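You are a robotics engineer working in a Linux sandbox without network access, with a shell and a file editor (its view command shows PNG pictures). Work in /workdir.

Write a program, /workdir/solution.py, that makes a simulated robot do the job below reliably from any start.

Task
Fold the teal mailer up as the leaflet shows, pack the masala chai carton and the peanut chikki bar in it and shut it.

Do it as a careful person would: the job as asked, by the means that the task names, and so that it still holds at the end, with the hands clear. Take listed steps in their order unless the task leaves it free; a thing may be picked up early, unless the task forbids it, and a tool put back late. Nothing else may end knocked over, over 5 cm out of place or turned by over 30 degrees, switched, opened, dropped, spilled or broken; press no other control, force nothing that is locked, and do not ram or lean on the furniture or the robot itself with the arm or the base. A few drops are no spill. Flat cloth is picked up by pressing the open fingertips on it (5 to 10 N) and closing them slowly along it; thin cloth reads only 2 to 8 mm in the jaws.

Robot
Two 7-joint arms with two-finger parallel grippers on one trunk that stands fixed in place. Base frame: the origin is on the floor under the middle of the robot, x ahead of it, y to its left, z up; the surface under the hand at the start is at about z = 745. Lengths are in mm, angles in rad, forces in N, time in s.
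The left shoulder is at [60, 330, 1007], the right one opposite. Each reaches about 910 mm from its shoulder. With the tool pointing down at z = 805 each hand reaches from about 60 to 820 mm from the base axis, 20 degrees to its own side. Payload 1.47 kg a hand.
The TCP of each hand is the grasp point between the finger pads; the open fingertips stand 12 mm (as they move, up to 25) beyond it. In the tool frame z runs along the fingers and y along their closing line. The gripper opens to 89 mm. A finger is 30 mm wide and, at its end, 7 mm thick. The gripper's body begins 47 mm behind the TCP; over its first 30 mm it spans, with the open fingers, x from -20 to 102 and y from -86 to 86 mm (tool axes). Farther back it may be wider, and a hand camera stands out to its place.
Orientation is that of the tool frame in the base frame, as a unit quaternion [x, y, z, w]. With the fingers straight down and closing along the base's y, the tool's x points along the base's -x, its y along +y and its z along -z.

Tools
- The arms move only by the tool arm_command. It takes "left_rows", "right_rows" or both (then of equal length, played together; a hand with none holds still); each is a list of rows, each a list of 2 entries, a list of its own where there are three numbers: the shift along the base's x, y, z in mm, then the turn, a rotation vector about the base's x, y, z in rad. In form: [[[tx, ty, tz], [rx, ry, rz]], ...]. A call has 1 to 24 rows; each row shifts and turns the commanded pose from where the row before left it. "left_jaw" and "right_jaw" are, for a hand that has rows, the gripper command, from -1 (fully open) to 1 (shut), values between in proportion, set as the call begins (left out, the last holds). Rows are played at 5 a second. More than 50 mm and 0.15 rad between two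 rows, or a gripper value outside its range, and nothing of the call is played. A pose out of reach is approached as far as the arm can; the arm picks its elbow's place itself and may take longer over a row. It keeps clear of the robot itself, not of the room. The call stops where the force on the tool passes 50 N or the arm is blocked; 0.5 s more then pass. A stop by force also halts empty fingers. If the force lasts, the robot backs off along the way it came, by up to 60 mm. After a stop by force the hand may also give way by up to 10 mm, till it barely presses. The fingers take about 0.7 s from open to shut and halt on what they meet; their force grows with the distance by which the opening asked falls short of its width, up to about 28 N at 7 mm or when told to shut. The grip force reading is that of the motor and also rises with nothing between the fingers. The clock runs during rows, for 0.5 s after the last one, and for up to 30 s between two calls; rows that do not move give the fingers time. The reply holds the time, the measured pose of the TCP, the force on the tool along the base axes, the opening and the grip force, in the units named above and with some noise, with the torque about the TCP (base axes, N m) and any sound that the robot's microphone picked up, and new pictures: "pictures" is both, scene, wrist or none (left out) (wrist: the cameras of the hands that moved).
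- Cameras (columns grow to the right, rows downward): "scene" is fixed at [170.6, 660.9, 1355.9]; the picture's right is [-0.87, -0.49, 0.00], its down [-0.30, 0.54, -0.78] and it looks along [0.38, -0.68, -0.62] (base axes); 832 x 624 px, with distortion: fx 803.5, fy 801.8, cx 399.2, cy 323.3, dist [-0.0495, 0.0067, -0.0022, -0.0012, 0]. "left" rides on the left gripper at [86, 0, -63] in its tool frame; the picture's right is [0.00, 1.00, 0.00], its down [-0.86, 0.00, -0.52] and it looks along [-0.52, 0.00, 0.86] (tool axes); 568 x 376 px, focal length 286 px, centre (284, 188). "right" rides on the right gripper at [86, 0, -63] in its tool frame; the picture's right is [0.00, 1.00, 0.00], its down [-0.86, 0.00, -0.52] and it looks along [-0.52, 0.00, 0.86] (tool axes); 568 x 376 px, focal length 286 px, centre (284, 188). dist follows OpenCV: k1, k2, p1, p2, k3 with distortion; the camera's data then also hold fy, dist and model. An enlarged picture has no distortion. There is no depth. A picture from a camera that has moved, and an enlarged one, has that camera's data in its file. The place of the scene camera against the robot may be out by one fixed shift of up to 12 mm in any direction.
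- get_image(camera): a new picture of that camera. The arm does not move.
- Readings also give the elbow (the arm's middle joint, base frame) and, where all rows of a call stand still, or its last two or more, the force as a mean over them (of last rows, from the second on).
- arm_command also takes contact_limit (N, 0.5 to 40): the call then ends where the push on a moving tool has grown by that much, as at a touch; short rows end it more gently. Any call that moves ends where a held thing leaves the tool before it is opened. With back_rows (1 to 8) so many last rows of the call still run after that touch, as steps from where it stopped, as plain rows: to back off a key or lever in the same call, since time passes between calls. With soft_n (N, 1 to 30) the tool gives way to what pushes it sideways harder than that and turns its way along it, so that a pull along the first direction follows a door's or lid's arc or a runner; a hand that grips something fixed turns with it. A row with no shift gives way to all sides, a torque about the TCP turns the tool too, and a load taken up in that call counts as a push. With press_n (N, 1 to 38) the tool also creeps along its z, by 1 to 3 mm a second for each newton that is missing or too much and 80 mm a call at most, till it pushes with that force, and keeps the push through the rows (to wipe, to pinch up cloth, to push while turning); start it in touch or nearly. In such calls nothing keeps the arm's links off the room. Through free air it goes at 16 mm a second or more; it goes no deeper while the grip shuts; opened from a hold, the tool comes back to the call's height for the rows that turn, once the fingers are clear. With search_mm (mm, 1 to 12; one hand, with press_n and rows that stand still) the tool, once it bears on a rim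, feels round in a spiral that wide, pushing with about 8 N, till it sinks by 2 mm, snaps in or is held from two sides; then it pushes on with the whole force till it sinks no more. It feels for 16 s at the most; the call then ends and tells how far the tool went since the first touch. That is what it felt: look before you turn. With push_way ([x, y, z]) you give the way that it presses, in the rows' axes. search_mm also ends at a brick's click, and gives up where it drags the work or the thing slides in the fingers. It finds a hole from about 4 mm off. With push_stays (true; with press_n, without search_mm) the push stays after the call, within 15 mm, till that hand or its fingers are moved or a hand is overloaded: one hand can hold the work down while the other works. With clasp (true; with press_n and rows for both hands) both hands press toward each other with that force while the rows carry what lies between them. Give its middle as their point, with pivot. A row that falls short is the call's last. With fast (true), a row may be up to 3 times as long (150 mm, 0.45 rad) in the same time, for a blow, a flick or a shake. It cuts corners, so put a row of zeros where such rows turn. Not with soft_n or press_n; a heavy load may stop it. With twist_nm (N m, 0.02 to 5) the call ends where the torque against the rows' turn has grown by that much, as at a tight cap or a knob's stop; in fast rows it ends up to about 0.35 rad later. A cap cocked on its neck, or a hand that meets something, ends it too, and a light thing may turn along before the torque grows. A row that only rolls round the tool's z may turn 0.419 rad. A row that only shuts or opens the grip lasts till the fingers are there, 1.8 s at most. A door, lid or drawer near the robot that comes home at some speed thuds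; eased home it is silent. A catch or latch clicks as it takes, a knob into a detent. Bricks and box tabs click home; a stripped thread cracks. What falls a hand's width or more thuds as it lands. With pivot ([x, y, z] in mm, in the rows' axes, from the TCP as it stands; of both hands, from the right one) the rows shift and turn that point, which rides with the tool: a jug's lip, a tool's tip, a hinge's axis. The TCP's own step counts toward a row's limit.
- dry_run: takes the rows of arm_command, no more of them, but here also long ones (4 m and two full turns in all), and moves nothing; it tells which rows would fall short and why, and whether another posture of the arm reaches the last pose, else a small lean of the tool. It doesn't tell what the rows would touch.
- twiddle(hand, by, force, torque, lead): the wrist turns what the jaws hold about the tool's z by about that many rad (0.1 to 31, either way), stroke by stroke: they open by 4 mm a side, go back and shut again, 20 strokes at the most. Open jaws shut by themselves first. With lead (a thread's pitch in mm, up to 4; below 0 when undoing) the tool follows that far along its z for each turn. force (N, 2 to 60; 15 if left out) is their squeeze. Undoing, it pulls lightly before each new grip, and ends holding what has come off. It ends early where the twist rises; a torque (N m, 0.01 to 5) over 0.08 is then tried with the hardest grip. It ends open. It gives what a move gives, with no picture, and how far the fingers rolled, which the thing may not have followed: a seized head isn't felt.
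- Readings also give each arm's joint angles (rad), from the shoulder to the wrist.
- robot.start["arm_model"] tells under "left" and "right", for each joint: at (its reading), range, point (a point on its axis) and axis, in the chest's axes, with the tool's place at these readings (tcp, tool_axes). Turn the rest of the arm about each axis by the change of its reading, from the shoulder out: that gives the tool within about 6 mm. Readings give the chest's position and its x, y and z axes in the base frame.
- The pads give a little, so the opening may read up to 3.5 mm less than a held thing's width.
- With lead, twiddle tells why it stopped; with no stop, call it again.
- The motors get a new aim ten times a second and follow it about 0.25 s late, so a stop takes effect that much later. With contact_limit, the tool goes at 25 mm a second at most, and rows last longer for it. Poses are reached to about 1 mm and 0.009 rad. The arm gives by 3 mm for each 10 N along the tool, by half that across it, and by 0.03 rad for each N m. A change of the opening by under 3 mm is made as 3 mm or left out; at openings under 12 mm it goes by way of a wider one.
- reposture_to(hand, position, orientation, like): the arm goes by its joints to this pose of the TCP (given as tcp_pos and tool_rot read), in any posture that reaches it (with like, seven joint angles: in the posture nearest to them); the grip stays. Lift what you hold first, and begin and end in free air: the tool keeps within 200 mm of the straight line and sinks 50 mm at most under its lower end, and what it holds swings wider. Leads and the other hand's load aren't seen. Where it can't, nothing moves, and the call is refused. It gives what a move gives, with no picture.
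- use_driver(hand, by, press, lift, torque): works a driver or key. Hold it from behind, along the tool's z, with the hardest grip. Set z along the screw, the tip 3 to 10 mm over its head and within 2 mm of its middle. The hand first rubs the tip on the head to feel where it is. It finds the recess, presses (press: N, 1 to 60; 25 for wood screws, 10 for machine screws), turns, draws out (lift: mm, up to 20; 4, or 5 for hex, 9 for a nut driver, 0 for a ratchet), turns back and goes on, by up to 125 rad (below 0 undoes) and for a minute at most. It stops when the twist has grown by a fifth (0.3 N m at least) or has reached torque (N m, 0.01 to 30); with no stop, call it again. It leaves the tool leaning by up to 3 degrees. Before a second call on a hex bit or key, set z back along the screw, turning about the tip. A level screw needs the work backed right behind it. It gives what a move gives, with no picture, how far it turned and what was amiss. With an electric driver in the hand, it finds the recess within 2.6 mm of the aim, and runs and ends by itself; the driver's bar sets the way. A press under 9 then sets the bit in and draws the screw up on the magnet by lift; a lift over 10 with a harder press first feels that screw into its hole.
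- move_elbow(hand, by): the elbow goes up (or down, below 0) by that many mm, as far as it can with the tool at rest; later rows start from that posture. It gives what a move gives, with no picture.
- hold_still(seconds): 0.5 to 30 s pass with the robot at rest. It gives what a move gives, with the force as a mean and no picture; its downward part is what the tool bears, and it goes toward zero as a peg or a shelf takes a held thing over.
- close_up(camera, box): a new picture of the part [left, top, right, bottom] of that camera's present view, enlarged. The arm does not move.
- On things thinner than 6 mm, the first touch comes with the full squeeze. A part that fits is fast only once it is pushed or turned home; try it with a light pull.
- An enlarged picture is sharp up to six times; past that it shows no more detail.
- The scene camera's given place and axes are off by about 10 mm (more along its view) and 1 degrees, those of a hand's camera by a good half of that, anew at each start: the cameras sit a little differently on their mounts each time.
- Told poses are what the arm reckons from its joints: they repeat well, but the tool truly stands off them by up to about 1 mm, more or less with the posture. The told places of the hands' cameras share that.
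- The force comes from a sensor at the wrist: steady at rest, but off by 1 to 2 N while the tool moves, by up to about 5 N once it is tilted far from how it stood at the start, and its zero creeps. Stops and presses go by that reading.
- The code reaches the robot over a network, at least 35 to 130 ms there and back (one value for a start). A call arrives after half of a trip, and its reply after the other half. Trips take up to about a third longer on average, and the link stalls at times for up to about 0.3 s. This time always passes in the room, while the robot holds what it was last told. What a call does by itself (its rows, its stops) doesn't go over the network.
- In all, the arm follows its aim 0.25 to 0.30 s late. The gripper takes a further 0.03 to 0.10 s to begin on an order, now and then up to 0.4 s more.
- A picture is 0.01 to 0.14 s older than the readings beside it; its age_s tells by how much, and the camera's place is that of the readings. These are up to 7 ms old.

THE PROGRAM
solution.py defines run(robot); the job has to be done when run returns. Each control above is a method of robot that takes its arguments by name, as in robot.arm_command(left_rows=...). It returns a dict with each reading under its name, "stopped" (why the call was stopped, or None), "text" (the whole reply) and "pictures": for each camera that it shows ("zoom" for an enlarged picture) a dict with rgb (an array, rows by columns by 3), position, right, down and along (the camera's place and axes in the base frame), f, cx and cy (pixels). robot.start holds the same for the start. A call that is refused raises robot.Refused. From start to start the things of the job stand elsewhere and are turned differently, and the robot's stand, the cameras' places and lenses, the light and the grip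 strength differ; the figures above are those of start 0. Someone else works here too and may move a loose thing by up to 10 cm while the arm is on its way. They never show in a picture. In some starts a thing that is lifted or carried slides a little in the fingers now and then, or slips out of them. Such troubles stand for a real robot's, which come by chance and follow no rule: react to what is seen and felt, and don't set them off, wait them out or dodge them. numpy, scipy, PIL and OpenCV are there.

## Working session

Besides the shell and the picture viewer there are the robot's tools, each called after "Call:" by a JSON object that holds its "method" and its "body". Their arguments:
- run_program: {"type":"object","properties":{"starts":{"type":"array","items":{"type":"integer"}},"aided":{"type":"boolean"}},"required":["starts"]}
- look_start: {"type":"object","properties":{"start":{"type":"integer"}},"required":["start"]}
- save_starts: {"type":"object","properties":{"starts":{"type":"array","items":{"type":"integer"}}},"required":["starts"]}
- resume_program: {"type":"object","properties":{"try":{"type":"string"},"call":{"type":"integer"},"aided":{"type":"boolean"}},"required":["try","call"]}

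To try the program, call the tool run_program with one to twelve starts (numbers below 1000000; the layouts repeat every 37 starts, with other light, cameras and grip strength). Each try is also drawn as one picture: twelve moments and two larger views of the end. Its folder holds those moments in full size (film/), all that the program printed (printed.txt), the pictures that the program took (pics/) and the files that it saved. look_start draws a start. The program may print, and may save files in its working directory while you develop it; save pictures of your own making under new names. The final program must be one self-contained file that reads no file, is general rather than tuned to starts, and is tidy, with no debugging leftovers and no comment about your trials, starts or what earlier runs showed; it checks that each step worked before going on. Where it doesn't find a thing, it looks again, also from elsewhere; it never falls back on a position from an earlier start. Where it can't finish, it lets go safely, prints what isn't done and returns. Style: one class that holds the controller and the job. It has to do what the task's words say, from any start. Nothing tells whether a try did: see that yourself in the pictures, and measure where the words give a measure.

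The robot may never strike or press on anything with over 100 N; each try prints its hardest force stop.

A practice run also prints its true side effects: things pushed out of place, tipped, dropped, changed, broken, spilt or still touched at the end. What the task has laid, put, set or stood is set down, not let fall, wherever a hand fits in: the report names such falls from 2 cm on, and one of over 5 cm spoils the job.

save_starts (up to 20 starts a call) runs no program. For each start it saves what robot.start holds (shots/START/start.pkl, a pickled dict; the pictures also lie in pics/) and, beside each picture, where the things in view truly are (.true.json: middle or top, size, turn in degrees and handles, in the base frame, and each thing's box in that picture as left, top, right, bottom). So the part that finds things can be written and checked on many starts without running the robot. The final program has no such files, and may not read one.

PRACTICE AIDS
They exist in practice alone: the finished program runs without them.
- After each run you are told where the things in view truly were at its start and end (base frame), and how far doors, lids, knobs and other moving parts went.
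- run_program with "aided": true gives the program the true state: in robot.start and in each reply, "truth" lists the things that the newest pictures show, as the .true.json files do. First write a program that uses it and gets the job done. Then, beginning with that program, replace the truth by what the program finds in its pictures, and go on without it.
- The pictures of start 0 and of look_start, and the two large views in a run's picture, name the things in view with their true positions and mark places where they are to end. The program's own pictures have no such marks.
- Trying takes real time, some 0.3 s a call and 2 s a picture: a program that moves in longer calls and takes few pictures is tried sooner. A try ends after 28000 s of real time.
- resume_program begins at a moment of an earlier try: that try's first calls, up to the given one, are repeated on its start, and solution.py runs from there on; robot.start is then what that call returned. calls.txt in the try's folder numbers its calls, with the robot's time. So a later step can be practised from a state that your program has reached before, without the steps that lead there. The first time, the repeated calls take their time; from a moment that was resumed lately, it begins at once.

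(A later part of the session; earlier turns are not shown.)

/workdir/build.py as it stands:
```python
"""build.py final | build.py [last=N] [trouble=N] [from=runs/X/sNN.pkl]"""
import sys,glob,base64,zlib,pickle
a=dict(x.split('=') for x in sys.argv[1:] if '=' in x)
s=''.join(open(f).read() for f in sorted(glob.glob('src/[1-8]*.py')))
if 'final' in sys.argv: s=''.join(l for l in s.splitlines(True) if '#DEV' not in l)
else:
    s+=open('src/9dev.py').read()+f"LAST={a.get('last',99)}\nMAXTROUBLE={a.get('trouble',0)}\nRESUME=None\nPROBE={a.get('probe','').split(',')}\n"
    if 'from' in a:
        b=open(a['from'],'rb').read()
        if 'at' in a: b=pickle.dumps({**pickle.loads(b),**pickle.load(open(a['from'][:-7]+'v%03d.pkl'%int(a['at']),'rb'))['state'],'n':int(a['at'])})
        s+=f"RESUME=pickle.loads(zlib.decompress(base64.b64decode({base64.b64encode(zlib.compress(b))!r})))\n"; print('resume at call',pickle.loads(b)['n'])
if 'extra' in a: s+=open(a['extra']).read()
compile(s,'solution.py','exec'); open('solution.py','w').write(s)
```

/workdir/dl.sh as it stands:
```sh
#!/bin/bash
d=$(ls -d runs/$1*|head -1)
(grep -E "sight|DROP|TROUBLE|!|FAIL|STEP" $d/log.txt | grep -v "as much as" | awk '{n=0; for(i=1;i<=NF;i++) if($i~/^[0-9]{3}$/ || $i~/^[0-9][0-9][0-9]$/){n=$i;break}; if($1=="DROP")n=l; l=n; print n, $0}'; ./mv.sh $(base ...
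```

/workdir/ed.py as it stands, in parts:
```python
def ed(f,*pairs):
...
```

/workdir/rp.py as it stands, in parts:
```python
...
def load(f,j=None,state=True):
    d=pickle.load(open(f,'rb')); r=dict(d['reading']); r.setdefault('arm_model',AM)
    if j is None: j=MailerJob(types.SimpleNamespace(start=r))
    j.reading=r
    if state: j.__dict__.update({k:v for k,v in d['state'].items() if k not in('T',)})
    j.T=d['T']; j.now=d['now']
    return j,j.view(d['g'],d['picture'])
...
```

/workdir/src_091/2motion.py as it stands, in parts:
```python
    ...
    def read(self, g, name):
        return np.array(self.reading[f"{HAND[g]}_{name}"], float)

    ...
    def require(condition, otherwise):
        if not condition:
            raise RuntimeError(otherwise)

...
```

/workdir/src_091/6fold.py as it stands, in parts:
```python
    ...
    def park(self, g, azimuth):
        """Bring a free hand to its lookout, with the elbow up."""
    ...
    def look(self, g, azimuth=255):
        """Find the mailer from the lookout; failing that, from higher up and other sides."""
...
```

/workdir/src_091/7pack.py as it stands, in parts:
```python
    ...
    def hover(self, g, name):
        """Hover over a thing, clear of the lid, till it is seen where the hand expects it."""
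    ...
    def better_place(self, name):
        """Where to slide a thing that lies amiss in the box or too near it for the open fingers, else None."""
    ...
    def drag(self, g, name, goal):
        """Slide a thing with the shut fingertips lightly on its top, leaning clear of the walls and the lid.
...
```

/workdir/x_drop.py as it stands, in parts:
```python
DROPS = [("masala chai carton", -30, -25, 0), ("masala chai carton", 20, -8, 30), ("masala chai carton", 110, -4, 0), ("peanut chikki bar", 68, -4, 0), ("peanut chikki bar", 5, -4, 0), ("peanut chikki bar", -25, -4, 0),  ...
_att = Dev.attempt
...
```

```bash
cd /workdir && cat src/7*.py
```

```text
    # ------------------------------------------------------------------ packing

    def over_thing(self, g, spot, height, opening):
        """The pose to take a thing by its long sides, with the camera on the freer end."""
        place = complex(*spot[:2])
        heading = np.angle(place - self.shoulder(g), deg=True)

        def freedom(azimuth):
            camera = place + 95 * cis(azimuth)
            tall = self.rim()[self.rim()[:, 2] > TABLE_Z + 70] @ [1, 1j, 0]
            room = np.clip(on_grid(self.room, camera).item(), -10, 40)
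            return room + 2 * min(abs(tall - camera).min(), 70) - 4 * max(0, abs(azimuth - heading) - 160)

        azimuth = max(heading + wrap(spot[2] + vec(90, 270) - heading), key=freedom)
        stretch = self.overreach(g, np.r_[raised(place, TABLE_Z + height + tip_length(opening)), 0, 0, 0])
        lean = -np.clip((stretch + 20) / 4.3, 0, 20 + height / 25) * cis(heading)
        tool = azimuth, lean.real, lean.imag
        return np.r_[raised(place, TABLE_Z + height) - tip_length(opening) * tool_axes(*tool)[:, 2], tool]

    def from_box(self, g, spot):
        """Where a spot is, in the terms of that hand's waypoints."""
        return self.to_mailer(vec(*spot[:2], 0))[:2] * (g, 1)

    def in_box(self, spot):
        return (abs(self.from_box(1, spot)) < (90, 56)).all()

    def by_box(self, spot):
        return (abs(self.from_box(1, spot) + (0, 7)) < (180, 63)).all()

    def sight(self, g, name):
        """Where a thing lies, as the hand's camera sees it now, or None. Its turn is NaN
        if it stands on edge or leans, in the box or beside it."""
        view = self.snap(g)
        spot = self.find_thing([view], name)
        if spot is not None and self.in_box(spot):
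            spot = self.find_thing([view], name, 2 * HALF_CARD)
        if spot is not None:
            return spot
        for blob in sorted(self.colour_blobs(view, name, 1), key=cv2.contourArea, reverse=True):
            spot = vec(*self.blob_place(view, blob, 40), np.nan)
            if self.by_box(spot):
                return spot
        return None

    def seek(self, g, name):
        """Look for a thing from high over its last place and over the box."""
        for x, y, _ in (self.goods[name], self.to_base((60 * g, -40, 0))):
            for azimuth in (90 * g, 0):
                self.repose(g, vec(min(x, 620), y, 1090, azimuth, 0, 0))
                if (spot := self.sight(g, name)) is not None:
                    return spot
        raise RuntimeError(f"the {name} cannot be made out")

    def packed(self, name, spot):
        """Whether a thing at that spot lies in its half of the box, clear of where the tuck flap and the wings go."""
        x, y, _ = self.to_mailer(raised(footprint(name, spot), 0)).T
        return abs(x).max() < 77 and min(x * np.sign(GOODS[name][1])) > -4 and -47 < y.min() and y.max() < 59

    def hover(self, g, name):
        """Hover over a thing, clear of the lid, till it is seen where the hand expects it."""
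        def viewpoint(height):
            x, y = self.from_box(g, self.goods[name])
            if abs(x) < 200 and -70 < y < 56:
                return self.pose(g, (x, 8, max(height, 150)), 270)
            return self.over_thing(g, self.goods[name], height, width)

        width = GOODS[name][0][0]
        self.path(g, ((120, -10, 260), 255), opening=width + 24)
        self.repose(g, viewpoint(260))
        for _ in range(5):
            self.move({g: [viewpoint(250), viewpoint(110)]})
            spot = self.sight(g, name)
            if spot is not None and np.linalg.norm((spot - self.goods[name])[:2]) < 10:
                self.goods[name] = spot
                return
            self.shift(g, 150 * UP)
            self.goods[name] = self.seek(g, name) if spot is None else spot
        raise RuntimeError(f"the {name} does not lie still")

    def better_place(self, name):
        """Where to slide a thing that lies amiss in the box or too near it for the open fingers, else None."""
        (width, _, _), x = GOODS[name]
        spot = self.goods[name]
        if self.in_box(spot):
            return None if self.packed(name, spot) else self.to_base((38 * np.sign(x), 6, 0)) @ [1, 1j, 0]
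        place, card = complex(*spot[:2]), self.rim() @ [1, 1j, 0]
        if not np.isnan(spot[2]):
            around = (card - place) / cis(spot[2])
            if ((abs(around.real) > width / 2 + 48) | (abs(around.imag) > 45)).all():
                return None
        places = place + 70 * cis(np.arange(0, 360, 15))
        room = np.minimum(on_grid(self.room, places)[0] + 20, self.inside_edge(places))
        return places[np.argmax(abs(places[:, None] - card).min(1) + 2 * np.minimum(room, 70))]

    def drag(self, g, name, goal):
        """Slide a thing with the shut fingertips lightly on its top, leaning clear of the walls and the lid.
        If it lies in the box, the other hand keeps that from sliding along."""
        def on_top(place, z):
            x, y = self.from_box(g, raised(place, 0))
            lean_x = np.clip(14 - 0.4 * x, -15, 25) if inside else np.copysign(np.clip(84 - 0.6 * abs(x), 0, 15), x)
            lean_y = np.copysign(np.clip(38 - 0.45 * abs(y - 56.5), 12, 30), side)
            return self.pose(g, (x, y, z), 180 - 90 * side, (lean_x, lean_y), TOE)

        spot = self.goods[name]
        start, inside, side = complex(*spot[:2]), self.in_box(spot), np.sign(self.from_box(g, spot)[1] - 56.5)
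        self.shift(g, 130 * UP, jaws={g: 0})
        if inside:
            self.steady(g, "rim")
        self.repose(g, on_top(start, 260))
        if not self.move({g: [on_top(start, 85)]}, step=10, contact_limit=8):
            self.move({g: [on_top(start, 10)]}, step=2, contact_limit=3)
        self.require(13 < self.tip(g, TOE)[2] < 88, f"the fingertips missed the {name}")
        self.press(g, 4, 6)
        way = on_top(goal + 3 * (goal - start) / abs(goal - start), 0) - on_top(start, 0)
        self.move({g: [self.aim[g] + way]}, step=5, turn_step=2, press_n=4, push_way=[0, 0, -1])
        self.goods[name] = vec(goal.real, goal.imag, self.place[2])
        self.shift(g, 20 * UP, 240 * UP)

    def slide_free(self, g, name):
        """End hovering over a thing that lies either packed or free for the fingers."""
        for _ in range(3):
            self.park(-g, 255)
            self.look(g)
            self.hover(g, name)
            if (goal := self.better_place(name)) is None:
                return
            self.drag(g, name, goal)
        raise RuntimeError(f"the {name} cannot be slid free")

    def pick(self, g, name):
        """Take the thing under the hand lightly by its long sides and lift it to just over the walls' height."""
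        width, spot = GOODS[name][0][0], self.goods[name]
        self.move({g: [self.over_thing(g, spot, height, width) for height in (110, 95, 40)]})
        droop = 40 * sind(np.linalg.norm(self.aim[g][4:]))
        touched = self.move({g: [self.over_thing(g, spot, 4 + 0.6 * droop, width)]}, step=3, contact_limit=7)
        self.require(not touched or self.tip(g)[2] < 13, f"the fingers did not get round the {name}")
        self.jaw(g, width - 4, 4)
        self.require(abs(self.read(g, "opening") - width - 0.5) < 3, f"the {name} is not in the fingers")
        self.loads[g] = name
        self.carry(g, [self.aim[g] + np.r_[height * UP, 0, 0, 0] for height in (12, 78 + droop)])

    def carry(self, g, poses, **options):
        """Move a loaded hand and check that its load is still there."""
        name = self.loads[g]
        stopped = self.move({g: poses}, carrying=True, **options)
        if self.read(g, "opening") < GOODS[name][0][0] - 2.5 or "held thing" in (stopped or ""):
            del self.loads[g]
            self.goods[name][:2] = self.on_hand(g)[:2]
            raise RuntimeError(f"the {name} slipped out of the fingers")
        return stopped

    def carry_up(self, g):
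        """Raise a load over the height of the lid."""
        self.carry(g, [self.within_reach(g, np.r_[self.aim[g][:2], TABLE_Z + 270, self.aim[g][3:]])])

    def unload(self, g):
        self.jaw(g, GOODS[self.loads.pop(g)][0][0] + 8)

    def put_back(self, g):
        """Set a load down where it was taken."""
        spot, width = self.goods[self.loads[g]], self.read(g, "opening")
        self.carry_up(g)
        self.carry(g, [self.over_thing(g, spot, height, width) for height in (250, 80)])
        self.carry(g, [self.over_thing(g, spot, 3, width)], step=3, contact_limit=4)
        self.unload(g)
        self.shift(g, 100 * UP)

    def over_berth(self, g, name, z, y=-2):
        """The pose over a thing's place in the box, leaning away from the side wall and the lid."""
        return self.pose(g, (abs(GOODS[name][1]), y, z), 270, (-5, OFF_LID))

    def bring_over_box(self, g, name):
        """Carry a thing low round the lid, while the other hand's camera watches the box."""
        x, y, height = self.tip(g)
        poses = []
        if y > 0:
            poses.append(np.r_[self.pose(g, (max(x, 245), min(y, 110), height), 270)[:3], self.aim[g][3:]])
            poses.append(np.r_[self.pose(g, (245, -10, height), 270)[:3], self.aim[g][3], 0, 0])
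        poses += [self.pose(g, (np.clip(x, 200, 240), min(y, 0), height), 270), self.over_berth(g, name, height)]
        for _ in range(12):
            if not self.stays(-g):
                self.carry_up(g)
                self.carry(g, [self.pose(g, (150, -25, 250), 270)])
                self.look(-g)
                poses = [self.over_berth(g, name, z, y) for y, z in [(-25, 250), (-25, 100), (-2, height)]]
            if not poses:
                return
            self.carry(g, [poses.pop(0)])
        raise RuntimeError("the box does not stand still")

    def pack(self, name):
        """Set a thing down on the floor of the box."""
        g = 1 if GOODS[name][1] > 0 else -1
        self.slide_free(g, name)
        if not self.packed(name, self.goods[name]):
            self.pick(g, name)
            self.bring_over_box(g, name)
            for z, step in [(30, 4), (2, 1.2)]:
                if self.carry(g, [self.over_berth(g, name, z)], step=step, contact_limit=4):
                    break
            self.require(self.tip(g)[2] < 45, f"the {name} does not go into the box")
            self.unload(g)
            self.move({g: [self.over_berth(g, name, 130), self.over_berth(g, name, 140, 14)]})
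            self.goods[name][:2] = self.on_hand(g)[:2]
            spot = self.sight(g, name)
            self.require(spot is not None, f"the {name} is not seen in the box")
            self.goods[name] = spot
        self.move({g: [np.r_[self.pose(g, (120, -40, 150), 270)[:3], self.aim[g][3:]]]})
        self.require(self.packed(name, self.goods[name]), f"the {name} lies askew")

    def check_contents(self, g):
        """Look into the box before it is shut, and pack anew what does not lie there."""
        self.park(-g, 255)
        self.look(g)
        self.path(g, ((10, -10, 160), 270), ((10, 10, 140), 270))
        seen = {name: self.sight(g, name) for name in GOODS}
        self.path(g, ((120, -40, 150), 270))
        self.goods.update({name: spot for name, spot in seen.items() if spot is not None})
        for name, spot in seen.items():
            if spot is None or not self.packed(name, spot):
                self.pack(name)
```

```bash
cd /workdir && cat src/1*.py src/2*.py
```

```text
"""Fold a roll-end tuck-top mailer, pack two things in it and shut it.

One hand holds the card while the other folds it. A hand is named by its sign g
(+1 right, -1 left). Waypoints are written for the right hand in the mailer's frame
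(origin under the middle of its floor, X to the right, Y toward the lid) and are
mirrored for the left one. A hand's pose is [x, y, z, azimuth of its camera, lean
toward x, lean toward y]. Lengths are in mm, angles in degrees, forces in N.
"""
import re

import cv2
import numpy as np
from scipy.ndimage import distance_transform_edt
from scipy.optimize import minimize
from scipy.spatial.transform import Rotation

HAND = {1: "right", -1: "left"}
TABLE_Z = 745.0
FULL_OPEN = 88.9
ARM_LENGTH, WRIST_OFFSET, HAND_LENGTH = 625, 76, 260  # shoulder to wrist, on to the tool's axis, on to the TCP
UP = np.array([0.0, 0.0, 1.0])
STILL = (np.zeros(3), np.zeros(3))

# Spots on the shut fingertips (tool x, y): away from the camera, toward it, outer face.
HEEL, TOE, PAD = (-14.7, 0), (14.7, 0), (0, 4)

# Where a hand presses the mailer to the table: place, play, azimuth, outward lean, fingertip spot, force.
HOLDS = {
    "blank": ((30, 30, 3), 14, 90, 33, PAD, 20),
    "back wall": ((70, 88, 3), 12, 90, 33, PAD, 22),
    "side wall": ((162, 10, 3), 20, 90, 33, PAD, 30),
    "floor": ((38, -9, 3), 12, 0, 26, TOE, 28),
    "rim": ((87, -20, 68), 10, 0, 15, HEEL, 22),
}

# Width, length and height of what is packed, and its place along the mailer's X.
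GOODS = {"masala chai carton": ((50, 80, 20), -29), "peanut chikki bar": ((42, 80, 17), 40)}

HALF_CARD = 1.4
BLANK_MIDDLE = 60j
EASY_PLACE = 480 + 0j
FINGER_CREEP = 0.12  # share of its way by which a finger that drags card creeps over it
FLAP_LEAN = 55
OFF_LID = -3.5  # lean that keeps the back of a hand in the box clear of the upright lid
TABLE_CELL = 2.5
TABLE_GRID = np.arange(100, 1150, TABLE_CELL)[:, None] + 1j * np.arange(-750, 750, TABLE_CELL)


def mirrored(half):
    return half + [(-x, y) for x, y in half[::-1]]


def blank_panels():
    """Each panel of the flat blank: its parent, a point and the axis of its crease, its outline."""
    ear = [(90, 59.5), (141.5, 59.5), (141.5, 101), (117, 115), (90, 117.5)]
    panels = {
        "floor": (None, None, None, mirrored([(93.4, -56.5), (93.4, 56.5)])),
        "front": ("floor", (0, -56.5), (-1, 0), mirrored([(90, -56.5), (90, -119.5), (11, -119.5), (6, -110)])),
        "back": ("floor", (0, 56.5), (1, 0), mirrored([(90, 56.5), (90, 119.8)])),
        "lid": ("back", (0, 119.8), (1, 0), mirrored([(82.3, 119.8), (82.3, 229.4)])),
        "flap": ("lid", (0, 229.4), (1, 0),
                 mirrored([(76.5, 229.4), (76.5, 265), (73.8, 275), (66.5, 282.3), (56.5, 285)])),
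    }
    for g in HAND:
        sided = {
            "front ear": ("front", 90, [(x, -y) for x, y in ear]),
            "back ear": ("back", 90, ear),
            "outer": ("floor", 93.4, [(93.4, -56.5), (156.3, -56.5), (156.3, 56.5), (93.4, 56.5)]),
            "top": (("outer", g), 156.3, [(156.3, -53), (163.1, -53), (163.1, 53), (156.3, 53)]),
            "inner": (("top", g), 163.1, [(163.1, -52.5), (223.5, -50.5), (223.5, 50.5), (163.1, 52.5)]),
            "wing": ("lid", 82.3, [(82.3, 122.5), (92, 123.3), (102, 130), (112, 138), (124, 151),
                                   (135.5, 169.5), (135.5, 203.5), (82.3, 222.5)]),
        }
        for name, (parent, crease, outline) in sided.items():
            panels[name, g] = (parent, (g * crease, 0), (0, -g), [(g * x, y) for x, y in outline])
    return panels


PANELS = blank_panels()


def vec(*values):
    return np.array(values, float)


def sind(a):
    return np.sin(np.radians(a))


def cosd(a):
    return np.cos(np.radians(a))


def cis(a):
    return np.exp(1j * np.radians(a))


def wrap(a):
    return (a + 180) % 360 - 180


def turn(x, y, z):
    """Rotation matrix of a rotation vector in degrees."""
    return cv2.Rodrigues(np.radians(vec(x, y, z)))[0]


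def raised(places, z):
    """Points in space from places in the plane, given as complex numbers."""
    return np.stack(np.broadcast_arrays(np.real(places), np.imag(places), z), -1)


def tool_axes(azimuth, lean_x, lean_y):
    return turn(-lean_y, lean_x, 0) @ turn(0, 0, azimuth) @ np.diag([1.0, -1, -1])


def tool_angles(axes, near):
    """Azimuth and lean of a tool with these axes; of all equal azimuths the one next to near."""
    up = -axes[:, 2]
    slant = np.hypot(*up[:2])
    lean = up[:2] / max(slant, 1e-9) * np.degrees(np.arctan2(slant, up[2]))
    x = turn(-lean[1], lean[0], 0).T @ axes[:, 0]
    return np.r_[near + wrap(np.degrees(np.arctan2(x[1], x[0])) - near), lean]


def tip_length(opening):
    """How far the fingertips stand beyond the TCP; the fingers swing on links of 55 mm."""
    return np.sqrt(55 ** 2 - (opening / 2 - 9) ** 2) - 29.9


def on_wall(end, angle, up, x):
    """Point on the outside of the front (end -1) or back (end +1) wall."""
    return vec(x, end * (56.5 + up * cosd(angle) + HALF_CARD * sind(angle)),
               HALF_CARD + up * sind(angle) - HALF_CARD * cosd(angle))


def on_lid(lid, along, flap=0, beyond=0, off=HALF_CARD):
    """Y and z of a point on the outside of the lid or, beyond its end, of the tuck flap."""
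    return vec(56.5 - along * sind(lid) - beyond * sind(lid + flap) + off * cosd(lid + flap),
               64.7 + along * cosd(lid) + beyond * cosd(lid + flap) + off * sind(lid + flap))


def on_flap(lid, flap, beyond, off=HALF_CARD):
    return on_lid(lid, 109.6, flap, beyond, off)


def footprint(name, spot):
    """The corners of one of the goods that lies at x, y and turn."""
    width, length, _ = GOODS[name][0]
    return complex(*spot[:2]) + cis(spot[2]) * (vec(-1, 1, 1, -1) * width + 1j * vec(-1, -1, 1, 1) * length) / 2


def rim_points(outline, spacing):
    """Evenly spread points on an outline and their outward normals, as complex numbers."""
    corners = np.array([complex(*p) for p in outline])
    sides = np.roll(corners, -1) - corners
    outward = -1j * np.sign((corners.conj() * sides).imag.sum())
    points = []
    for corner, side in zip(corners, sides):
        count = max(1, round(abs(side) / spacing))
        points += [(corner + side * (i + 0.5) / count, outward * side / abs(side)) for i in range(count)]
    return np.array(points).T


def both_faces(places):
    return np.vstack([raised(places, 0), raised(places, 2 * HALF_CARD)])


def sample(image, pixels):
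    """Values of an image at a table of pixels; zero outside it."""
    return cv2.remap(image, np.clip(pixels, -9, 9999).astype(np.float32), None, cv2.INTER_LINEAR)


def grid_pixels(places):
    cells = (places - TABLE_GRID[0, 0]) / TABLE_CELL
    return np.stack([cells.imag, cells.real], -1)


def on_grid(image, places):
    """Values of a map of the table at these places."""
    return sample(image, grid_pixels(np.atleast_2d(places)))


RIMS = {name: rim_points(panel[3], 6) for name, panel in PANELS.items()}
CORNERS = {name: both_faces(np.array([complex(*p) for p in panel[3]])) for name, panel in PANELS.items()}


class MailerJob:
    """The controller and the job."""

    def __init__(self, robot):
        self.robot = robot
        self.reading = dict(robot.start)
        self.arm_model = robot.start["arm_model"]
        self.place = vec(0, 0, -90)  # x, y and turn of the mailer
        self.folds = {name: 0.0 for name in PANELS}
        self.tipped = False  # whether it lies on its back wall rather than on its floor
        self.mount = {g: np.zeros(6) for g in HAND}  # shift and turn of each camera on its mount
        self.opening = {g: self.read(g, "opening") for g in HAND}
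        self.aim = {g: self.measured(g) for g in HAND}
        self.aim_unsure = {g: False for g in HAND}
        self.holds = {}  # for a hand that holds the mailer: "pinch" or one of HOLDS
        self.loads = {}  # for a hand that carries one of GOODS: its name
        self.goods = {}  # where the things to pack were last seen
        self.edge = None  # a point on the table's near edge, and the heading into the table
        self.room = None  # map of how far it is to anything but bare table
        self.clicks = 0  # heard in the present step
        self.in_work = []  # the folds that the present step may change

    # ------------------------------------------------------------------ readings

    def note(self, reply):
        self.reading.update(reply)
        self.clicks += sum(line.count("click") for line in reply["text"].split("\n") if line.startswith("heard"))

    def read(self, g, name):
        return np.array(self.reading[f"{HAND[g]}_{name}"], float)

    def measured(self, g):
        """The hand's pose; its azimuth is counted on through the range of the last joint."""
        tcp, axes = self.read(g, "tcp_pos"), Rotation.from_quat(self.read(g, "tool_rot")).as_matrix()
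        forearm = tcp - 200 * axes[:, 2] - self.read(g, "elbow")
        near = np.degrees(np.arctan2(forearm[1], forearm[0]) - g * self.read(g, "joint angles")[6])
        return np.r_[tcp, tool_angles(axes, near)]

    def on_hand(self, g, x=0, y=0, back=0):
        """A point given in tool axes from between the fingertips, in the base frame."""
        pose = self.measured(g)
        return pose[:3] + tool_axes(*pose[3:]) @ vec(x, y, tip_length(max(0, self.read(g, "opening"))) - back)

    def tip(self, g, spot=(0, 0)):
        """Where a spot of the fingertips is, in the terms of that hand's waypoints."""
        return self.to_mailer(self.on_hand(g, spot[0], g * spot[1])) * (g, 1, 1)

    @staticmethod
    def require(condition, otherwise):
        if not condition:
            raise RuntimeError(otherwise)

    # ------------------------------------------------------------------ moving

    def pose(self, g, tip, azimuth, lean=(0, 0), spot=(0, 0), pitch=0, opening=None):
        """The pose for a waypoint; with pitch, the hand is then turned about the mailer's X."""
        heading = (azimuth if g > 0 else 180 - azimuth) + wrap(self.place[2] + 90) - 90
        axes = tool_axes(heading - self.place[2], g * lean[0], lean[1])
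        axes = turn(0, 0, self.place[2]) @ turn(pitch, 0, 0) @ axes
        length = tip_length(self.opening[g] if opening is None else opening)
        tcp = self.to_base(vec(*tip) * (g, 1, 1)) - axes @ vec(spot[0], g * spot[1], length)
        return np.r_[tcp, tool_angles(axes, heading)]

    def send(self, rows, jaws=None, **options):
        """One call of arm_command. Tells why it ended early, if that was a touch or a lost hold."""
        for g, opening in (jaws or {}).items():
            options[f"{HAND[g]}_jaw"] = float(np.clip(1 - 2 * opening / FULL_OPEN, -1, 1))
            self.opening[g] = opening
        for g, steps in rows.items():
            options[f"{HAND[g]}_rows"] = np.array(steps).tolist()
        self.note(self.robot.arm_command(**options))
        stopped, text = self.reading["stopped"], self.reading["text"]
        if stopped or "press_n" in options or "now the measured one" in text or "out of reach" in text:
            for g in rows:
                self.aim[g], self.aim_unsure[g] = self.measured(g), True
        self.require(not re.search("passed its limit|blocked", text), f"the arm was stopped ({stopped})")
        return stopped

    def move(self, paths, step=45, turn_step=8, dwell=0, carrying=False, **options):
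        """Lead the hands through their lists of poses, in step with each other and on past a slight shortfall."""
        for g in paths:
            if self.aim_unsure[g] and (np.linalg.norm(self.read(g, "wrist_force")) < 2 or self.tip(g)[2] > 72):
                self.aim[g], self.aim_unsure[g] = self.measured(g), False
        length = max(map(len, paths.values()))
        goals = [np.array([poses[min(i, len(poses) - 1)] for poses in paths.values()]) for i in range(length + dwell)]
        shortfalls = 0
        while goals:
            track = [np.array([self.aim[g] for g in paths])]
            for goal in goals:
                way = (goal - track[-1]).reshape(-1, 2, 3)
                count = (np.linalg.norm(way, axis=2) / (step, turn_step)).max()
                track += list(np.linspace(track[-1], goal, max(1, int(np.ceil(count - 1e-6))) + 1)[1:])
            part = np.array(track[:25])
            rows = {}
            for g, poses in zip(paths, part.swapaxes(0, 1)):
                rows[g] = [(b[:3] - a[:3], Rotation.from_matrix(tool_axes(*b[3:]) @ tool_axes(*a[3:]).T).as_rotvec())
                           for a, b in zip(poses, poses[1:])]
                self.aim[g] = poses[-1]
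            stopped = self.send(rows, **options)
            if stopped and (carrying or "held thing" not in stopped):
                return stopped
            row = re.search(r"(?:stopped in|as the arm can:) row (\d+)", self.reading["text"])
            goals = track[int(row[1]) + (not stopped):] if row else track[25:]
            if row and not stopped:
                shortfalls += 1
                miss = abs(track[int(row[1])] - [self.aim[g] for g in paths]).max()
                self.require(miss < 30 and shortfalls < 12, "the way is out of the arm's reach")
        return None

    def path(self, g, *waypoints, opening=None, **options):
        if opening is not None:
            options["jaws"] = {g: opening}
        return self.move({g: [self.pose(g, *point, opening=opening) for point in waypoints]}, **options)

    def shift(self, g, *offsets, **options):
        """Move by offsets in the base frame, each counted from the present aim."""
        return self.move({g: [self.aim[g] + np.r_[offset, 0, 0, 0] for offset in offsets]}, **options)

    def jaw(self, g, opening, rows=2):
        self.send({g: [STILL] * rows}, {g: opening})

    def press(self, g, newtons, rows, way=-UP, **options):
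        self.send({g: [STILL] * rows}, press_n=newtons, push_way=(way / np.linalg.norm(way)).tolist(), **options)

    def kinematics(self, g, joints):
        """The TCP, the tool's axes and the Jacobian (turns weighed by 200 mm) at these joint angles."""
        model = self.arm_model[HAND[g]]
        axes, origin, hinges = np.eye(3), np.zeros(3), []
        for point, axis, change in zip(model["point"], model["axis"], np.degrees(joints - model["at"])):
            point, axis = axes @ point + origin, axes @ axis
            hinges.append((point, axis))
            spin = turn(*axis * change)
            axes, origin = spin @ axes, spin @ (origin - point) + point
        tcp, (points, directions) = axes @ model["tcp"] + origin, np.swapaxes(hinges, 0, 1)
        jacobian = np.c_[np.cross(directions, tcp - points), 200 * directions].T
        return tcp + self.reading["chest position"], axes @ np.transpose(model["tool_axes"]), jacobian

    def shoulder(self, g):
        return complex(*self.arm_model[HAND[g]]["point"][0][:2])

    def overreach(self, g, pose):
        """By how much a pose lies farther out than the arm reaches with ease."""
        x, y, z = pose[:3] - HAND_LENGTH * tool_axes(*pose[3:])[:, 2]
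        reach = WRIST_OFFSET + np.sqrt(ARM_LENGTH ** 2 - (z - self.reading["chest position"][2]) ** 2)
        return abs(complex(x, y) - self.shoulder(g)) - reach

    def within_reach(self, g, pose):
        outward = complex(*pose[:2]) - self.shoulder(g)
        return pose - max(0, self.overreach(g, pose)) * vec(outward.real, outward.imag, 0, 0, 0, 0) / abs(outward)

    def repose(self, g, pose):
        """Go to a pose in free air, or as near as the arm reaches, with the elbow up."""
        pose = self.within_reach(g, pose)
        heading = np.angle(complex(*pose[:2]) - self.shoulder(g))
        joints = vec(g * heading, 0, 0, 1.7, 0, 1.4, g * (heading - np.radians(pose[3])))
        for _ in range(40):
            tcp, axes, jacobian = self.kinematics(g, joints)
            miss = np.r_[pose[:3] - tcp, 200 * Rotation.from_matrix(tool_axes(*pose[3:]) @ axes.T).as_rotvec()]
            jacobian[:, 2] = 0
            change = jacobian.T @ np.linalg.solve(jacobian @ jacobian.T + 25 * np.eye(6), miss)
            joints += change * 0.4 / max(0.4, abs(change).max())
        joints = np.clip(joints, *np.transpose(self.arm_model[HAND[g]]["range"]))
        orientation = Rotation.from_matrix(tool_axes(*pose[3:])).as_quat()
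        try:
            self.note(self.robot.reposture_to(hand=HAND[g], position=pose[:3].tolist(),
                                              orientation=orientation.tolist(), like=joints.tolist()))
            self.aim[g], self.aim_unsure[g] = self.measured(g), True
        except self.robot.Refused:
            self.move({g: [pose]})
```

```bash
cd /workdir && cat src/8*.py src/9*.py; cat ed.py; cat lg.sh mv.sh inside.py
```

```text
    # ------------------------------------------------------------------ the job

    def steps(self):
        """What each step is called, the folds it changes, its method and that method's arguments."""
        yield "finding the things", [], self.survey
        yield "sliding the blank to the table's edge", [], self.arrange_blank
        g = self.nearer_hand()
        yield "folding up the front wall", ["front"], self.fold_front, g
        yield "creasing the back wall", ["back"], self.crease_back, g
        g = self.nearer_hand()
        yield "folding up the back wall", ["back"], self.fold_back, g
        for side in (g, -g):
            yield f"folding in the {HAND[side]} back ear", [("back ear", side)], self.fold_ear, side, 1
            yield f"folding in the {HAND[side]} front ear", [("front ear", side)], self.fold_ear, side, -1
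        for side in (-g, g):
            yield f"rolling the {HAND[side]} side wall", [("outer", side)], self.fold_side, side
        for name in GOODS:
            yield f"packing the {name}", [], self.pack, name
        g = min(HAND, key=lambda side: abs(complex(*self.place[:2]) - self.shoulder(side)))
        yield "checking the contents", [], self.check_contents, g
        yield "folding the tuck flap", ["flap"], self.fold_flap, -g
        for side in (-g, g):
            yield f"folding the {HAND[side]} lid wing", [("wing", side)], self.fold_wing, side
        yield "lowering the lid", ["lid"], self.lower_lid, g
        yield "tucking the lid in", ["lid", "flap"], self.tuck_lid, g

    def nearer_hand(self):
        """The hand that has the blank best within its reach, neither too near nor too far."""
        lid = complex(*self.to_base((0, 200, 0))[:2])
        return min(HAND, key=lambda g: abs(abs(lid - self.shoulder(g)) - 620))

    def let_go(self):
        """Set down what is carried, free both hands and draw them back along their fingers."""
        for g in sorted(HAND, key=lambda g: g in self.holds):
            try:
                if g in self.holds or g in self.loads:
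                    self.release(g)
                else:
                    self.aim[g] = self.measured(g)
                    if self.read(g, "opening") > 1:
                        self.jaw(g, self.read(g, "opening") + 12)
                    back = -tool_axes(*self.aim[g][3:])[:, 2]
                    self.shift(g, 10 * back, np.clip(250 - self.tip(g)[2], 20, 110) * back)
            except (RuntimeError, self.robot.Refused) as trouble:
                print(f"Drawing back the {HAND[g]} hand: {trouble}.")

    def attempt(self, what, folds, method, *arguments):
        """Do one step; after trouble let go, look at what is there and try again."""
        self.in_work, self.clicks = folds, 0
        for again in range(5):
            try:
                if again and folds:
                    self.look(arguments[0], 0)
                method(*arguments)
                return True
            except (RuntimeError, self.robot.Refused) as trouble:
                print(f"Trouble in {what}: {trouble}.")
                self.let_go()
        return False

    def run(self):
        steps = self.steps()
        for step in steps:
            if not self.attempt(*step):
                print("Not done:", ", ".join([step[0]] + [later[0] for later in steps]) + ".")
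                return
        print("The mailer is folded, packed and shut.")


def run(robot):
    MailerJob(robot).run()


import pickle, base64, zlib, sys, traceback
np.set_printoptions(precision=1, suppress=True, linewidth=200)
TN = {'front': 'front wall', 'back': 'back wall', 'lid': 'lid', 'flap': 'tuck flap'}
SH = {'front': 'F', 'back': 'B', 'lid': 'lid', 'flap': 'flap'}
for g_ in HAND:
    for k_, v_, s_ in [('front ear', 'front ear', 'fe'), ('back ear', 'back ear', 'be'), ('outer', 'outer wall', 'O'), ('top', 'wall top', 'T'), ('inner', 'inner wall', 'I'), ('wing', 'lid wing', 'w')]:
        TN[k_, g_] = HAND[g_] + ' ' + v_; SH[k_, g_] = HAND[g_][0] + s_
KEEP = 'tipped place folds mount opening aim aim_unsure holds goods clicks edge room in_work T hands'.split()
class Proxy:
    def __init__(s, r, n): s.r = r; s.n = n; s.T = {}; s.now = []; s.Refused = r.Refused; s.start = dict(r.start); s.start.setdefault('arm_model', RESUME and RESUME['arm_model'])
    def __getattr__(s, k):
        def f(**a):
            s.n += 1; r = getattr(s.r, k)(**a); s.now = [t['name'] for t in r.get('truth', [])]
            s.T.update({t['name']: t for t in r.get('truth', [])})
            x = [l[:200] for l in r['text'].split('\n') if not l.startswith(('clock', 'left_', 'right_', 'chest', 'stops so far')) and 'joints allow' not in l and 'as was asked' not in l]
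            if x and k != 'get_image': log('   !', s.n, x)
            return r
        return f
def log(*a):
    with open('log.txt', 'a') as f: print(*a, file=f)
class Dev(MailerJob):
    hands = ()
    def state(s): return {k: getattr(s, k) for k in KEEP if hasattr(s, k)}
    def nearer_hand(s):
        s.nh = getattr(s, 'nh', 0) + 1
        if len(s.hands) < s.nh: s.hands += s.hands[:1] if RESUME and RESUME['k'] > 4 else (super().nearer_hand(),)
        return s.hands[s.nh - 1]
    def note(s, r):
        super().note(r); f = sys._getframe(); names = []
        while f: names.append((f.f_code.co_name, f.f_lineno)); f = f.f_back
        who = next(n for n in names if n[0] not in ('note', 'send', 'move', 'path', 'shift', 'jaw', 'press'))
        M = turn(0, 0, s.place[2])
        with open('moves.txt', 'a') as f: print(s.robot.n, r['clock'], *who, *[f"{HAND[g][0]}{s.tip(g)} F{s.read(g, 'wrist_force') @ M} w{s.read(g, 'opening')}" for g in HAND], file=f)
        if who[0] in PROBE:
            T = {}
            for cam in ('scene', 'left', 'right'): s.robot.get_image(camera=cam); T.update({k: s.robot.T[k] for k in s.robot.now})
            log('  probe', s.robot.n - 3, who, T.get('teal mailer', {}).get('tilt'), *[f"{SH[k]}={T['teal mailer ' + TN[k]]['now']:.1f}" for k in TN if 'teal mailer ' + TN[k] in T and abs(T['teal mailer ' + TN[k]]['now']) > 2])
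        with open('q.txt', 'a') as f: print(s.robot.n, *who, *[f"{s.read(g, 'joint angles').tolist()} {s.read(g, 'elbow').round()}" for g in HAND], file=f)
    def view(s, g, picture):
        st = s.state(); st.pop('room', 0)
        pickle.dump(dict(g=g, picture=picture, reading={k: v for k, v in s.reading.items() if k != 'pictures'}, state=st, T=s.robot.T, now=s.robot.now), open(f'v{s.robot.n:03d}.pkl', 'wb'))
        return super().view(g, picture)
    def track(s, views):
        ok = super().track(views); T = s.robot.T; m = T.get('teal mailer')
        tr = lambda k: T['teal mailer ' + TN[k]]['now'] if 'teal mailer ' + TN[k] in s.robot.now else np.nan
        log(' look', s.robot.n, HAND[views[0]['g']][0], 'ok' if ok else 'FAIL', f'{s.agreement:.2f}', s.doubt, s.place, 'err', m and np.r_[s.to_mailer(vec(*m['centre']))[:2], wrap(m['yaw'] - s.place[2]), m['tilt']],
            *[f'{SH[k]}={s.folds[k]:.0f}/{tr(k):.0f}' for k in TN if k in s.in_work or k in ('front', 'back') or abs(s.folds[k] - tr(k)) > 5])
        return ok
    def sight(s, g, name):
        r = super().sight(g, name); t = s.robot.T.get(name)
        log(' sight', s.robot.n, r is not None and np.r_[s.from_box(1, r), wrap(2 * (r[2] - s.place[2])) / 2], [f[0] for f in s.fits[:1]], t and np.r_[s.to_mailer(vec(*t['centre'])), wrap(2 * (t['yaw'] - s.place[2])) / 2, t['tilt']].round()); return r
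    def slide_blank(s, m, t):
        super().slide_blank(m, t); log(' slid to', s.place, 'crowding', s.crowding(m, t).max().round(), 'goal', np.round(s.work_place()))
    def let_go(s):
        e = sys.exc_info()[1]
        if e:
            log('TROUBLE', s.robot.n, e); s.troubles = getattr(s, 'troubles', 0) + 1; s.robot.get_image(camera='scene')
            if s.troubles > MAXTROUBLE: raise StopIteration
        super().let_go()
    def attempt(s, what, *a):
        s.k = getattr(s, 'k', -1) + 1
        if RESUME and s.k < RESUME['k']: return True
        s.T = s.robot.T
        pickle.dump(dict(s.state(), k=s.k, n=s.robot.n, arm_model=s.arm_model), open(f's{s.k:02d}.pkl', 'wb'))
        log('STEP', s.k, what, 'call', s.robot.n, 't', s.reading['clock'])
        if s.k > LAST: raise StopIteration
        return super().attempt(what, *a)
def run(robot):
    j = Dev(Proxy(robot, RESUME['n'] if RESUME else 0))
    if RESUME:
        j.__dict__.update({k: RESUME[k] for k in KEEP if k in RESUME}); j.robot.T = j.T
    try: j.run()
    except StopIteration: print('stopped at step', j.k)
    except Exception: print(traceback.format_exc()[-900:])
def ed(f,*pairs):
    import glob
    f=glob.glob(f'/workdir/src/{f}*.py')[0]; s=open(f).read()
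    for a,b in zip(pairs[::2],pairs[1::2]):
        if isinstance(a,tuple):
            i=s.index(a[0]); k=s.index(a[1],i+1) if a[1] else len(s); s=s[:i]+b+s[k:]
        else:
            assert s.count(a)==1,(s.count(a),a); s=s.replace(a,b)
    open(f,'w').write(s)
#!/bin/bash
# lg.sh run [n lines]: troubles, failed looks, messages and the last lines
for d in runs/$1*; do echo == $d; sed -E 's/ (ok|FAIL) ([0-9.]+) \[[^]]*\]/ \1 \2/; s/; the commanded pose is now the measured one//; s/ [lr][fb]e=9[0-9]\/(89|90)//g; s/ +/ /g; s/^STEP ([0-9]+) .* call/S\1/' $d/log.txt | awk -v n=${2:-2} '{a[NR]=$0} END{for(i=1;i<=NR;i++){ if(a[i]~/^S[0-9]/){split(a[i],w," ");s=w[1]}; if(i>NR-n || (a[i]~/TROUBLE|FAIL|!/ && a[i]!~/click, click/ && !(a[i]~/held thing/ && (s=="S9"||s=="S10")))) print s, a[i]}}' | cut -c1-200; done
#!/bin/bash
# mv.sh dir from to
awk -v a=$2 -v b=$3 '$1>=a && $1<=b' runs/$1/moves.txt | sed -E 's/\[ +/[/g; s/ +/ /g; s/([0-9])\.[0-9]? ?\]/\1]/g; s/([0-9])\.[0-9]? /\1 /g'
import glob,sys,cv2,numpy as np
ims=[]
for d in sorted(glob.glob(f'runs/{sys.argv[1]}_*')):
    P=sorted(glob.glob(d+'/pics/*.png'))
    pair=[cv2.resize(cv2.imread(P[i]),(240,159)) for i in (-14,-1)]
    im=np.hstack(pair); cv2.putText(im,d.split('start')[1],(4,16),0,.55,(0,255,255),2); ims.append(im)
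while len(ims)%3: ims.append(ims[0]*0)
cv2.imwrite('v/a.png',np.vstack([np.hstack(ims[i:i+3]) for i in range(0,len(ims),3)]))
```

```bash
cd /workdir && python3 - <<'E'
from ed import ed
ed('7','''        for _ in range(3):
            self.park(-g, 255)
            self.look(g)
            self.hover(g, name)
            if (goal := self.better_place(name)) is None:
                return
            self.drag(g, name, goal)
        raise RuntimeError(f"the {name} cannot be slid free")
''','''        for drags in range(4):
            self.park(-g, 255)
            self.look(g)
            self.hover(g, name)
            if (goal := self.better_place(name)) is None:
                return
            self.require(drags < 3, f"the {name} cannot be slid free")
            self.drag(g, name, goal)
''')
s=open('x_drop.py').read()
s=s.replace('("masala chai carton", -30, -25, 0), ("masala chai carton", 20, -8, 30), ','')
open('x_drop.py','w').write(s)
E
python3 build.py trouble=4 last=13 from=runs/083_start1017/s11.pkl extra=x_drop.py
```

```text
resume at call 182
```

Call:
{"method": "resume_program", "body": {"try": "083_start1017", "call": 182, "aided": true}}

```text
start 1017: the program ran to its end; ended at 751 s after 230 calls; force stops 0; side effects: gift chikki was dropped, not set down; peanut chikki bar was let fall 6 cm into its place; picture: runs/092_start1017/film.png
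truly, at the start (base frame, mm): teal mailer middle [564.0, -215.0, 746.0], turned -82.0 degrees; masala chai carton middle [667.0, 37.0, 755.0], turned -138.0 degrees; teal mailer inside top [568.0, -215.0, 748.0], turned -82.0 degrees; peanut chikki bar middle [512.0, -503.0, 753.0], turned 46.0 degrees; steel gathiya die middle [452.0, -678.0, 767.0], turned -13.0 degrees; teal mailer right front ear middle [494.0, -341.0, 746.0], turned to -0.0 degrees (shut 90.0, open 0.0); teal mailer right inner wall middle [591.0, -408.0, 746.0], turned to 0.0 degrees (shut 90.0, open 0.0); teal mailer right wall top middle [586.0, -374.0, 746.0], turned to 0.0 degrees (shut 90.0, open 0.0); die rest middle [497.0, -688.0, 755.0], turned -103.0 degrees; press cap middle [366.0, -746.0, 793.0], turned -13.0 degrees; brass sev die middle [542.0, -699.0, 767.0], turned -13.0 degrees; teal mailer right outer wall middle [581.0, -339.0, 746.0], turned to -0.0 degrees (shut 90.0, open 0.0); teal mailer front wall middle [477.0, -228.0, 746.0], turned to 0.0 degrees (shut 90.0, open 0.0)
truly, at the end (base frame, mm): teal mailer middle [506.0, -120.0, 746.0], turned -104.0 degrees; masala chai carton middle [511.0, -101.0, 758.0], turned 76.0 degrees; teal mailer inside top [510.0, -121.0, 748.0], turned -104.0 degrees; peanut chikki bar middle [505.0, -169.0, 756.0], turned -99.0 degrees; teal mailer lid middle [563.0, -134.0, 864.0], turned to -1.3 degrees (shut 90.0, open 0.0); teal mailer front wall middle [452.0, -107.0, 778.0], turned to 90.2 degrees (shut 90.0, open 0.0); teal mailer back wall middle [561.0, -134.0, 778.0], turned to 89.5 degrees (shut 90.0, open 0.0); teal mailer left wall top middle [528.0, -33.0, 810.0], turned to 83.3 degrees (shut 90.0, open 0.0);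 teal mailer right wall top middle [484.0, -208.0, 810.0], turned to 86.4 degrees (shut 90.0, open 0.0); teal mailer left inner wall middle [527.0, -36.0, 779.0], turned to 96.0 degrees (shut 90.0, open 0.0); teal mailer right inner wall middle [485.0, -204.0, 779.0], turned to 92.9 degrees (shut 90.0, open 0.0); teal mailer tuck flap middle [566.0, -135.0, 947.0], turned to 0.0 degrees (shut 90.0, open 0.0); teal mailer left outer wall middle [529.0, -29.0, 778.0], turned to 89.6 degrees (shut 90.0, open 0.0); teal mailer right outer wall middle [484.0, -211.0, 778.0], turned to 89.6 degrees (shut 90.0, open 0.0); teal mailer right front ear middle [454.0, -200.0, 777.0], turned to 89.5 degrees (shut 90.0, open 0.0); teal mailer right back ear middle [515.0, -215.0, 777.0], turned to 89.6 degrees (shut 90.0, open 0.0)
truly, parts that move: teal mailer right front ear turns from 90 (shut) to 0 (open) degrees: -0 at the start, -0 to 89.5 on the way, 89.5 at the end; teal mailer right inner wall turns from 90 (shut) to 0 (open) degrees: 0 at the start, 0 to 94.8 on the way, 92.9 at the end; teal mailer right wall top turns from 90 (shut) to 0 (open) degrees: 0 at the start, 0 to 86.4 on the way, 86.4 at the end; teal mailer right outer wall turns from 90 (shut) to 0 (open) degrees: -0 at the start, -0 to 89.6 on the way, 89.6 at the end; teal mailer front wall turns from 90 (shut) to 0 (open) degrees: 0 at the start, 0 to 90.3 on the way, 90.2 at the end; teal mailer left front ear turns from 90 (shut) to 0 (open) degrees: 89.5 at the start, 89.5 to 90 on the way, 89.5 at the end; teal mailer left inner wall turns from 90 (shut) to 0 (open) degrees: 96.2 at the start, 96 to 96.2 on the way, 96 at the end; teal mailer left outer wall turns from 90 (shut) to 0 (open) degrees: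 89.6 at the start, 89.6 to 90.4 on the way, 89.6 at the end
stopped at step 11
```

```bash
cd /workdir && ./dl.sh 092 | grep -v drag; cat runs/092*/printed.txt | head -20
```

```text
 sight 191 [-189.5 124 -35.1] [0.38] [-189 123 10 -35 0]
DROP ('masala chai carton', 110, -4, 0)
 sight 211 [-147.8 -5 7 ] [0.33] [-149 -5 10 7 180]
 sight 214 [-148.1 -4.7 6.9] [0.33] [-149 -5 10 7 180]
 sight 228 [-221.7 -1.2 3.7] [0.33] [-222 -2 10 4 180]
 sight 242 [-29.8 0.8 -0.1] [0.33] [-29 -1 13 -0 180]
STEP 11 packing the masala chai carton call 243 t 482.7
 sight 249 [-30.3 0.3 -0.5] [0.32] [-30 -2 13 -1 180]
 sight 256 [372.1 99 -30.3] [0.36] [372 100 8 -30 0]
DROP ('peanut chikki bar', 68, -4, 0)
 sight 274 [67.6 -13 nan] [0.0] [66 -3 24 41 90]
 sight 297 [65.7 -8 nan] [0.0] [66 2 24 49 90]
 sight 300 [66.4 -8.9 nan] [0.0] [66 2 24 49 90]
 sight 323 [37.9 10.2 2.5] [0.31] [37 10 11 2 180]
 sight 330 [37.2 12 2.9] [0.31] [37 11 11 2 180]
TROUBLE 335 the peanut chikki bar slipped out of the fingers
 sight 346 [39.7 11.9 2.8] [0.33] [40 11 11 3 180]
 sight 349 [39.9 12 2.9] [0.32] [40 11 11 3 180]
TROUBLE 354 the peanut chikki bar slipped out of the fingers
 sight 365 [41.7 10.6 3.8] [0.33] [41 9 11 4 180]
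 sight 368 [41.8 9.9 3.2] [0.3] [41 9 11 4 180]
TROUBLE 373 the peanut chikki bar slipped out of the fingers
 sight 384 [44.4 11.7 4.3] [0.32] [44 11 11 4 180]
 sight 387 [44.2 11.7 4.1] [0.31] [44 11 11 4 180]
TROUBLE 392 the peanut chikki bar slipped out of the fingers
 sight 403 [47.5 11.4 5 ] [0.33] [47 10 11 5 180]
 sight 406 [47.6 11.8 4.9] [0.31] [47 10 11 5 180]
TROUBLE 411 the peanut chikki bar slipped out of the fingers
stopped at step 11
```

```bash
cd /workdir && ls runs/*/s12.pkl | tail -8; for f in $(ls runs/*/s12.pkl | tail -4); do python3 -c "
import pickle,sys
d=pickle.load(open('$f','rb')); print('$f',d['n'],d['goods'])"; done; grep -c . runs/092*/moves.txt; grep -E " (drop|carry) " runs/092*/moves.txt | sed -n 20,30p | cut -c1-150
```

```text
runs/077_start73/s12.pkl
runs/077_start92/s12.pkl
runs/078_start40/s12.pkl
runs/081_start102/s12.pkl
runs/083_start1015/s12.pkl
runs/083_start1017/s12.pkl
runs/083_start1018/s12.pkl
runs/083_start1023/s12.pkl
runs/083_start1015/s12.pkl 231 {'masala chai carton': array([460.99609444,  18.55800325,  99.66701189]), 'peanut chikki bar': array([ 600.14843642, -194.94286264,  103.61076722])}
runs/083_start1017/s12.pkl 221 {'masala chai carton': array([ 505.16398911, -110.54310872,   72.27245593]), 'peanut chikki bar': array([ 511.62205707, -502.21200316,   46.51236453])}
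runs/083_start1018/s12.pkl 210 {'masala chai carton': array([ 534.54577987, -126.02088185,   81.32384091]), 'peanut chikki bar': array([ 704.79629901, -414.39439757,   56.66622838])}
runs/083_start1023/s12.pkl 211 {'masala chai carton': array([450.96074456,  53.7566374 ,  95.76652966]), 'peanut chikki bar': array([ 689.6878438 , -130.99276221,   84.3489406 ])}
185
350 666.4 drop 1537 r[38.  11.6 75.6] F[ 0.3  1.3 -0.2] w56.1 l[137.2 -66.7 235. ] F[ 0.2 -0.4  0.2] w0.0
351 671.4 drop 1537 r[37.4 11.9 21.8] F[0.1 1.1 2.1] w56.1 l[137.2 -66.7 235. ] F[ 0.2 -0.5  0.4] w0.0
352 673.0 drop 1537 r[38.5 11.6 19. ] F[ 0.4  1.  -0.3] w38.1 l[137.2 -66.7 235. ] F[ 0.2 -0.4  0.3] w0.0
353 674.9 drop 1537 r[39.6 11.9 88.8] F[ 0.   0.8 -0.1] w38.1 l[137.2 -66.7 235. ] F[ 0.  -0.5  0.1] w0.0
354 675.7 carry 1299 r[ 4.7 -4.  83.1] F[ 0.1  1.3 -0.2] w38.1 l[136.9 -66.7 235. ] F[ 0.6 -0.6  0.5] w0.0
369 692.8 drop 1537 r[41.1  9.7 74.3] F[0.5 1.3 0.1] w56.1 l[136.8 -68.4 235.1] F[ 0.2 -0.   0.2] w0.0
370 697.8 drop 1537 r[39.8 10.6 21.6] F[1.5 0.5 2.2] w56.1 l[136.8 -68.4 235.1] F[ 0.3 -0.2  0.4] w0.0
371 699.7 drop 1537 r[41.4 10.3 19.8] F[1.1 0.4 2.9] w38.1 l[136.8 -68.4 235.1] F[ 0.5 -0.2  0.4] w0.0
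372 700.7 drop 1537 r[43.3  9.  89.2] F[ 0.   1.1 -0.4] w38.1 l[136.7 -68.1 235. ] F[ 0.3 -0.3  0.4] w0.0
373 701.6 carry 1299 r[ 5.1 -3.4 84.1] F[0.3 1.5 0. ] w38.1 l[136.4 -68.3 235.1] F[ 0.4 -0.2  0.4] w0.0
388 717.2 drop 1537 r[44.4 11.9 75.1] F[ 0.2  1.4 -0.2] w56.1 l[138.  -67.2 234.9] F[ 0.1 -0.4  0.5] w0.0
```

```bash
cd /workdir && python3 - <<'E'
import re
s=open('x_drop.py').read()
s=re.sub(r'DROPS = .*\n','DROPS = [("peanut chikki bar", -18, -4, 0)]\n',s,1)
open('x_drop.py','w').write(s)
E
python3 build.py trouble=3 last=13 from=runs/083_start1018/s12.pkl extra=x_drop.py
```

```text
resume at call 210<stdin>:3: DeprecationWarning: 'count' is passed as positional argument
```

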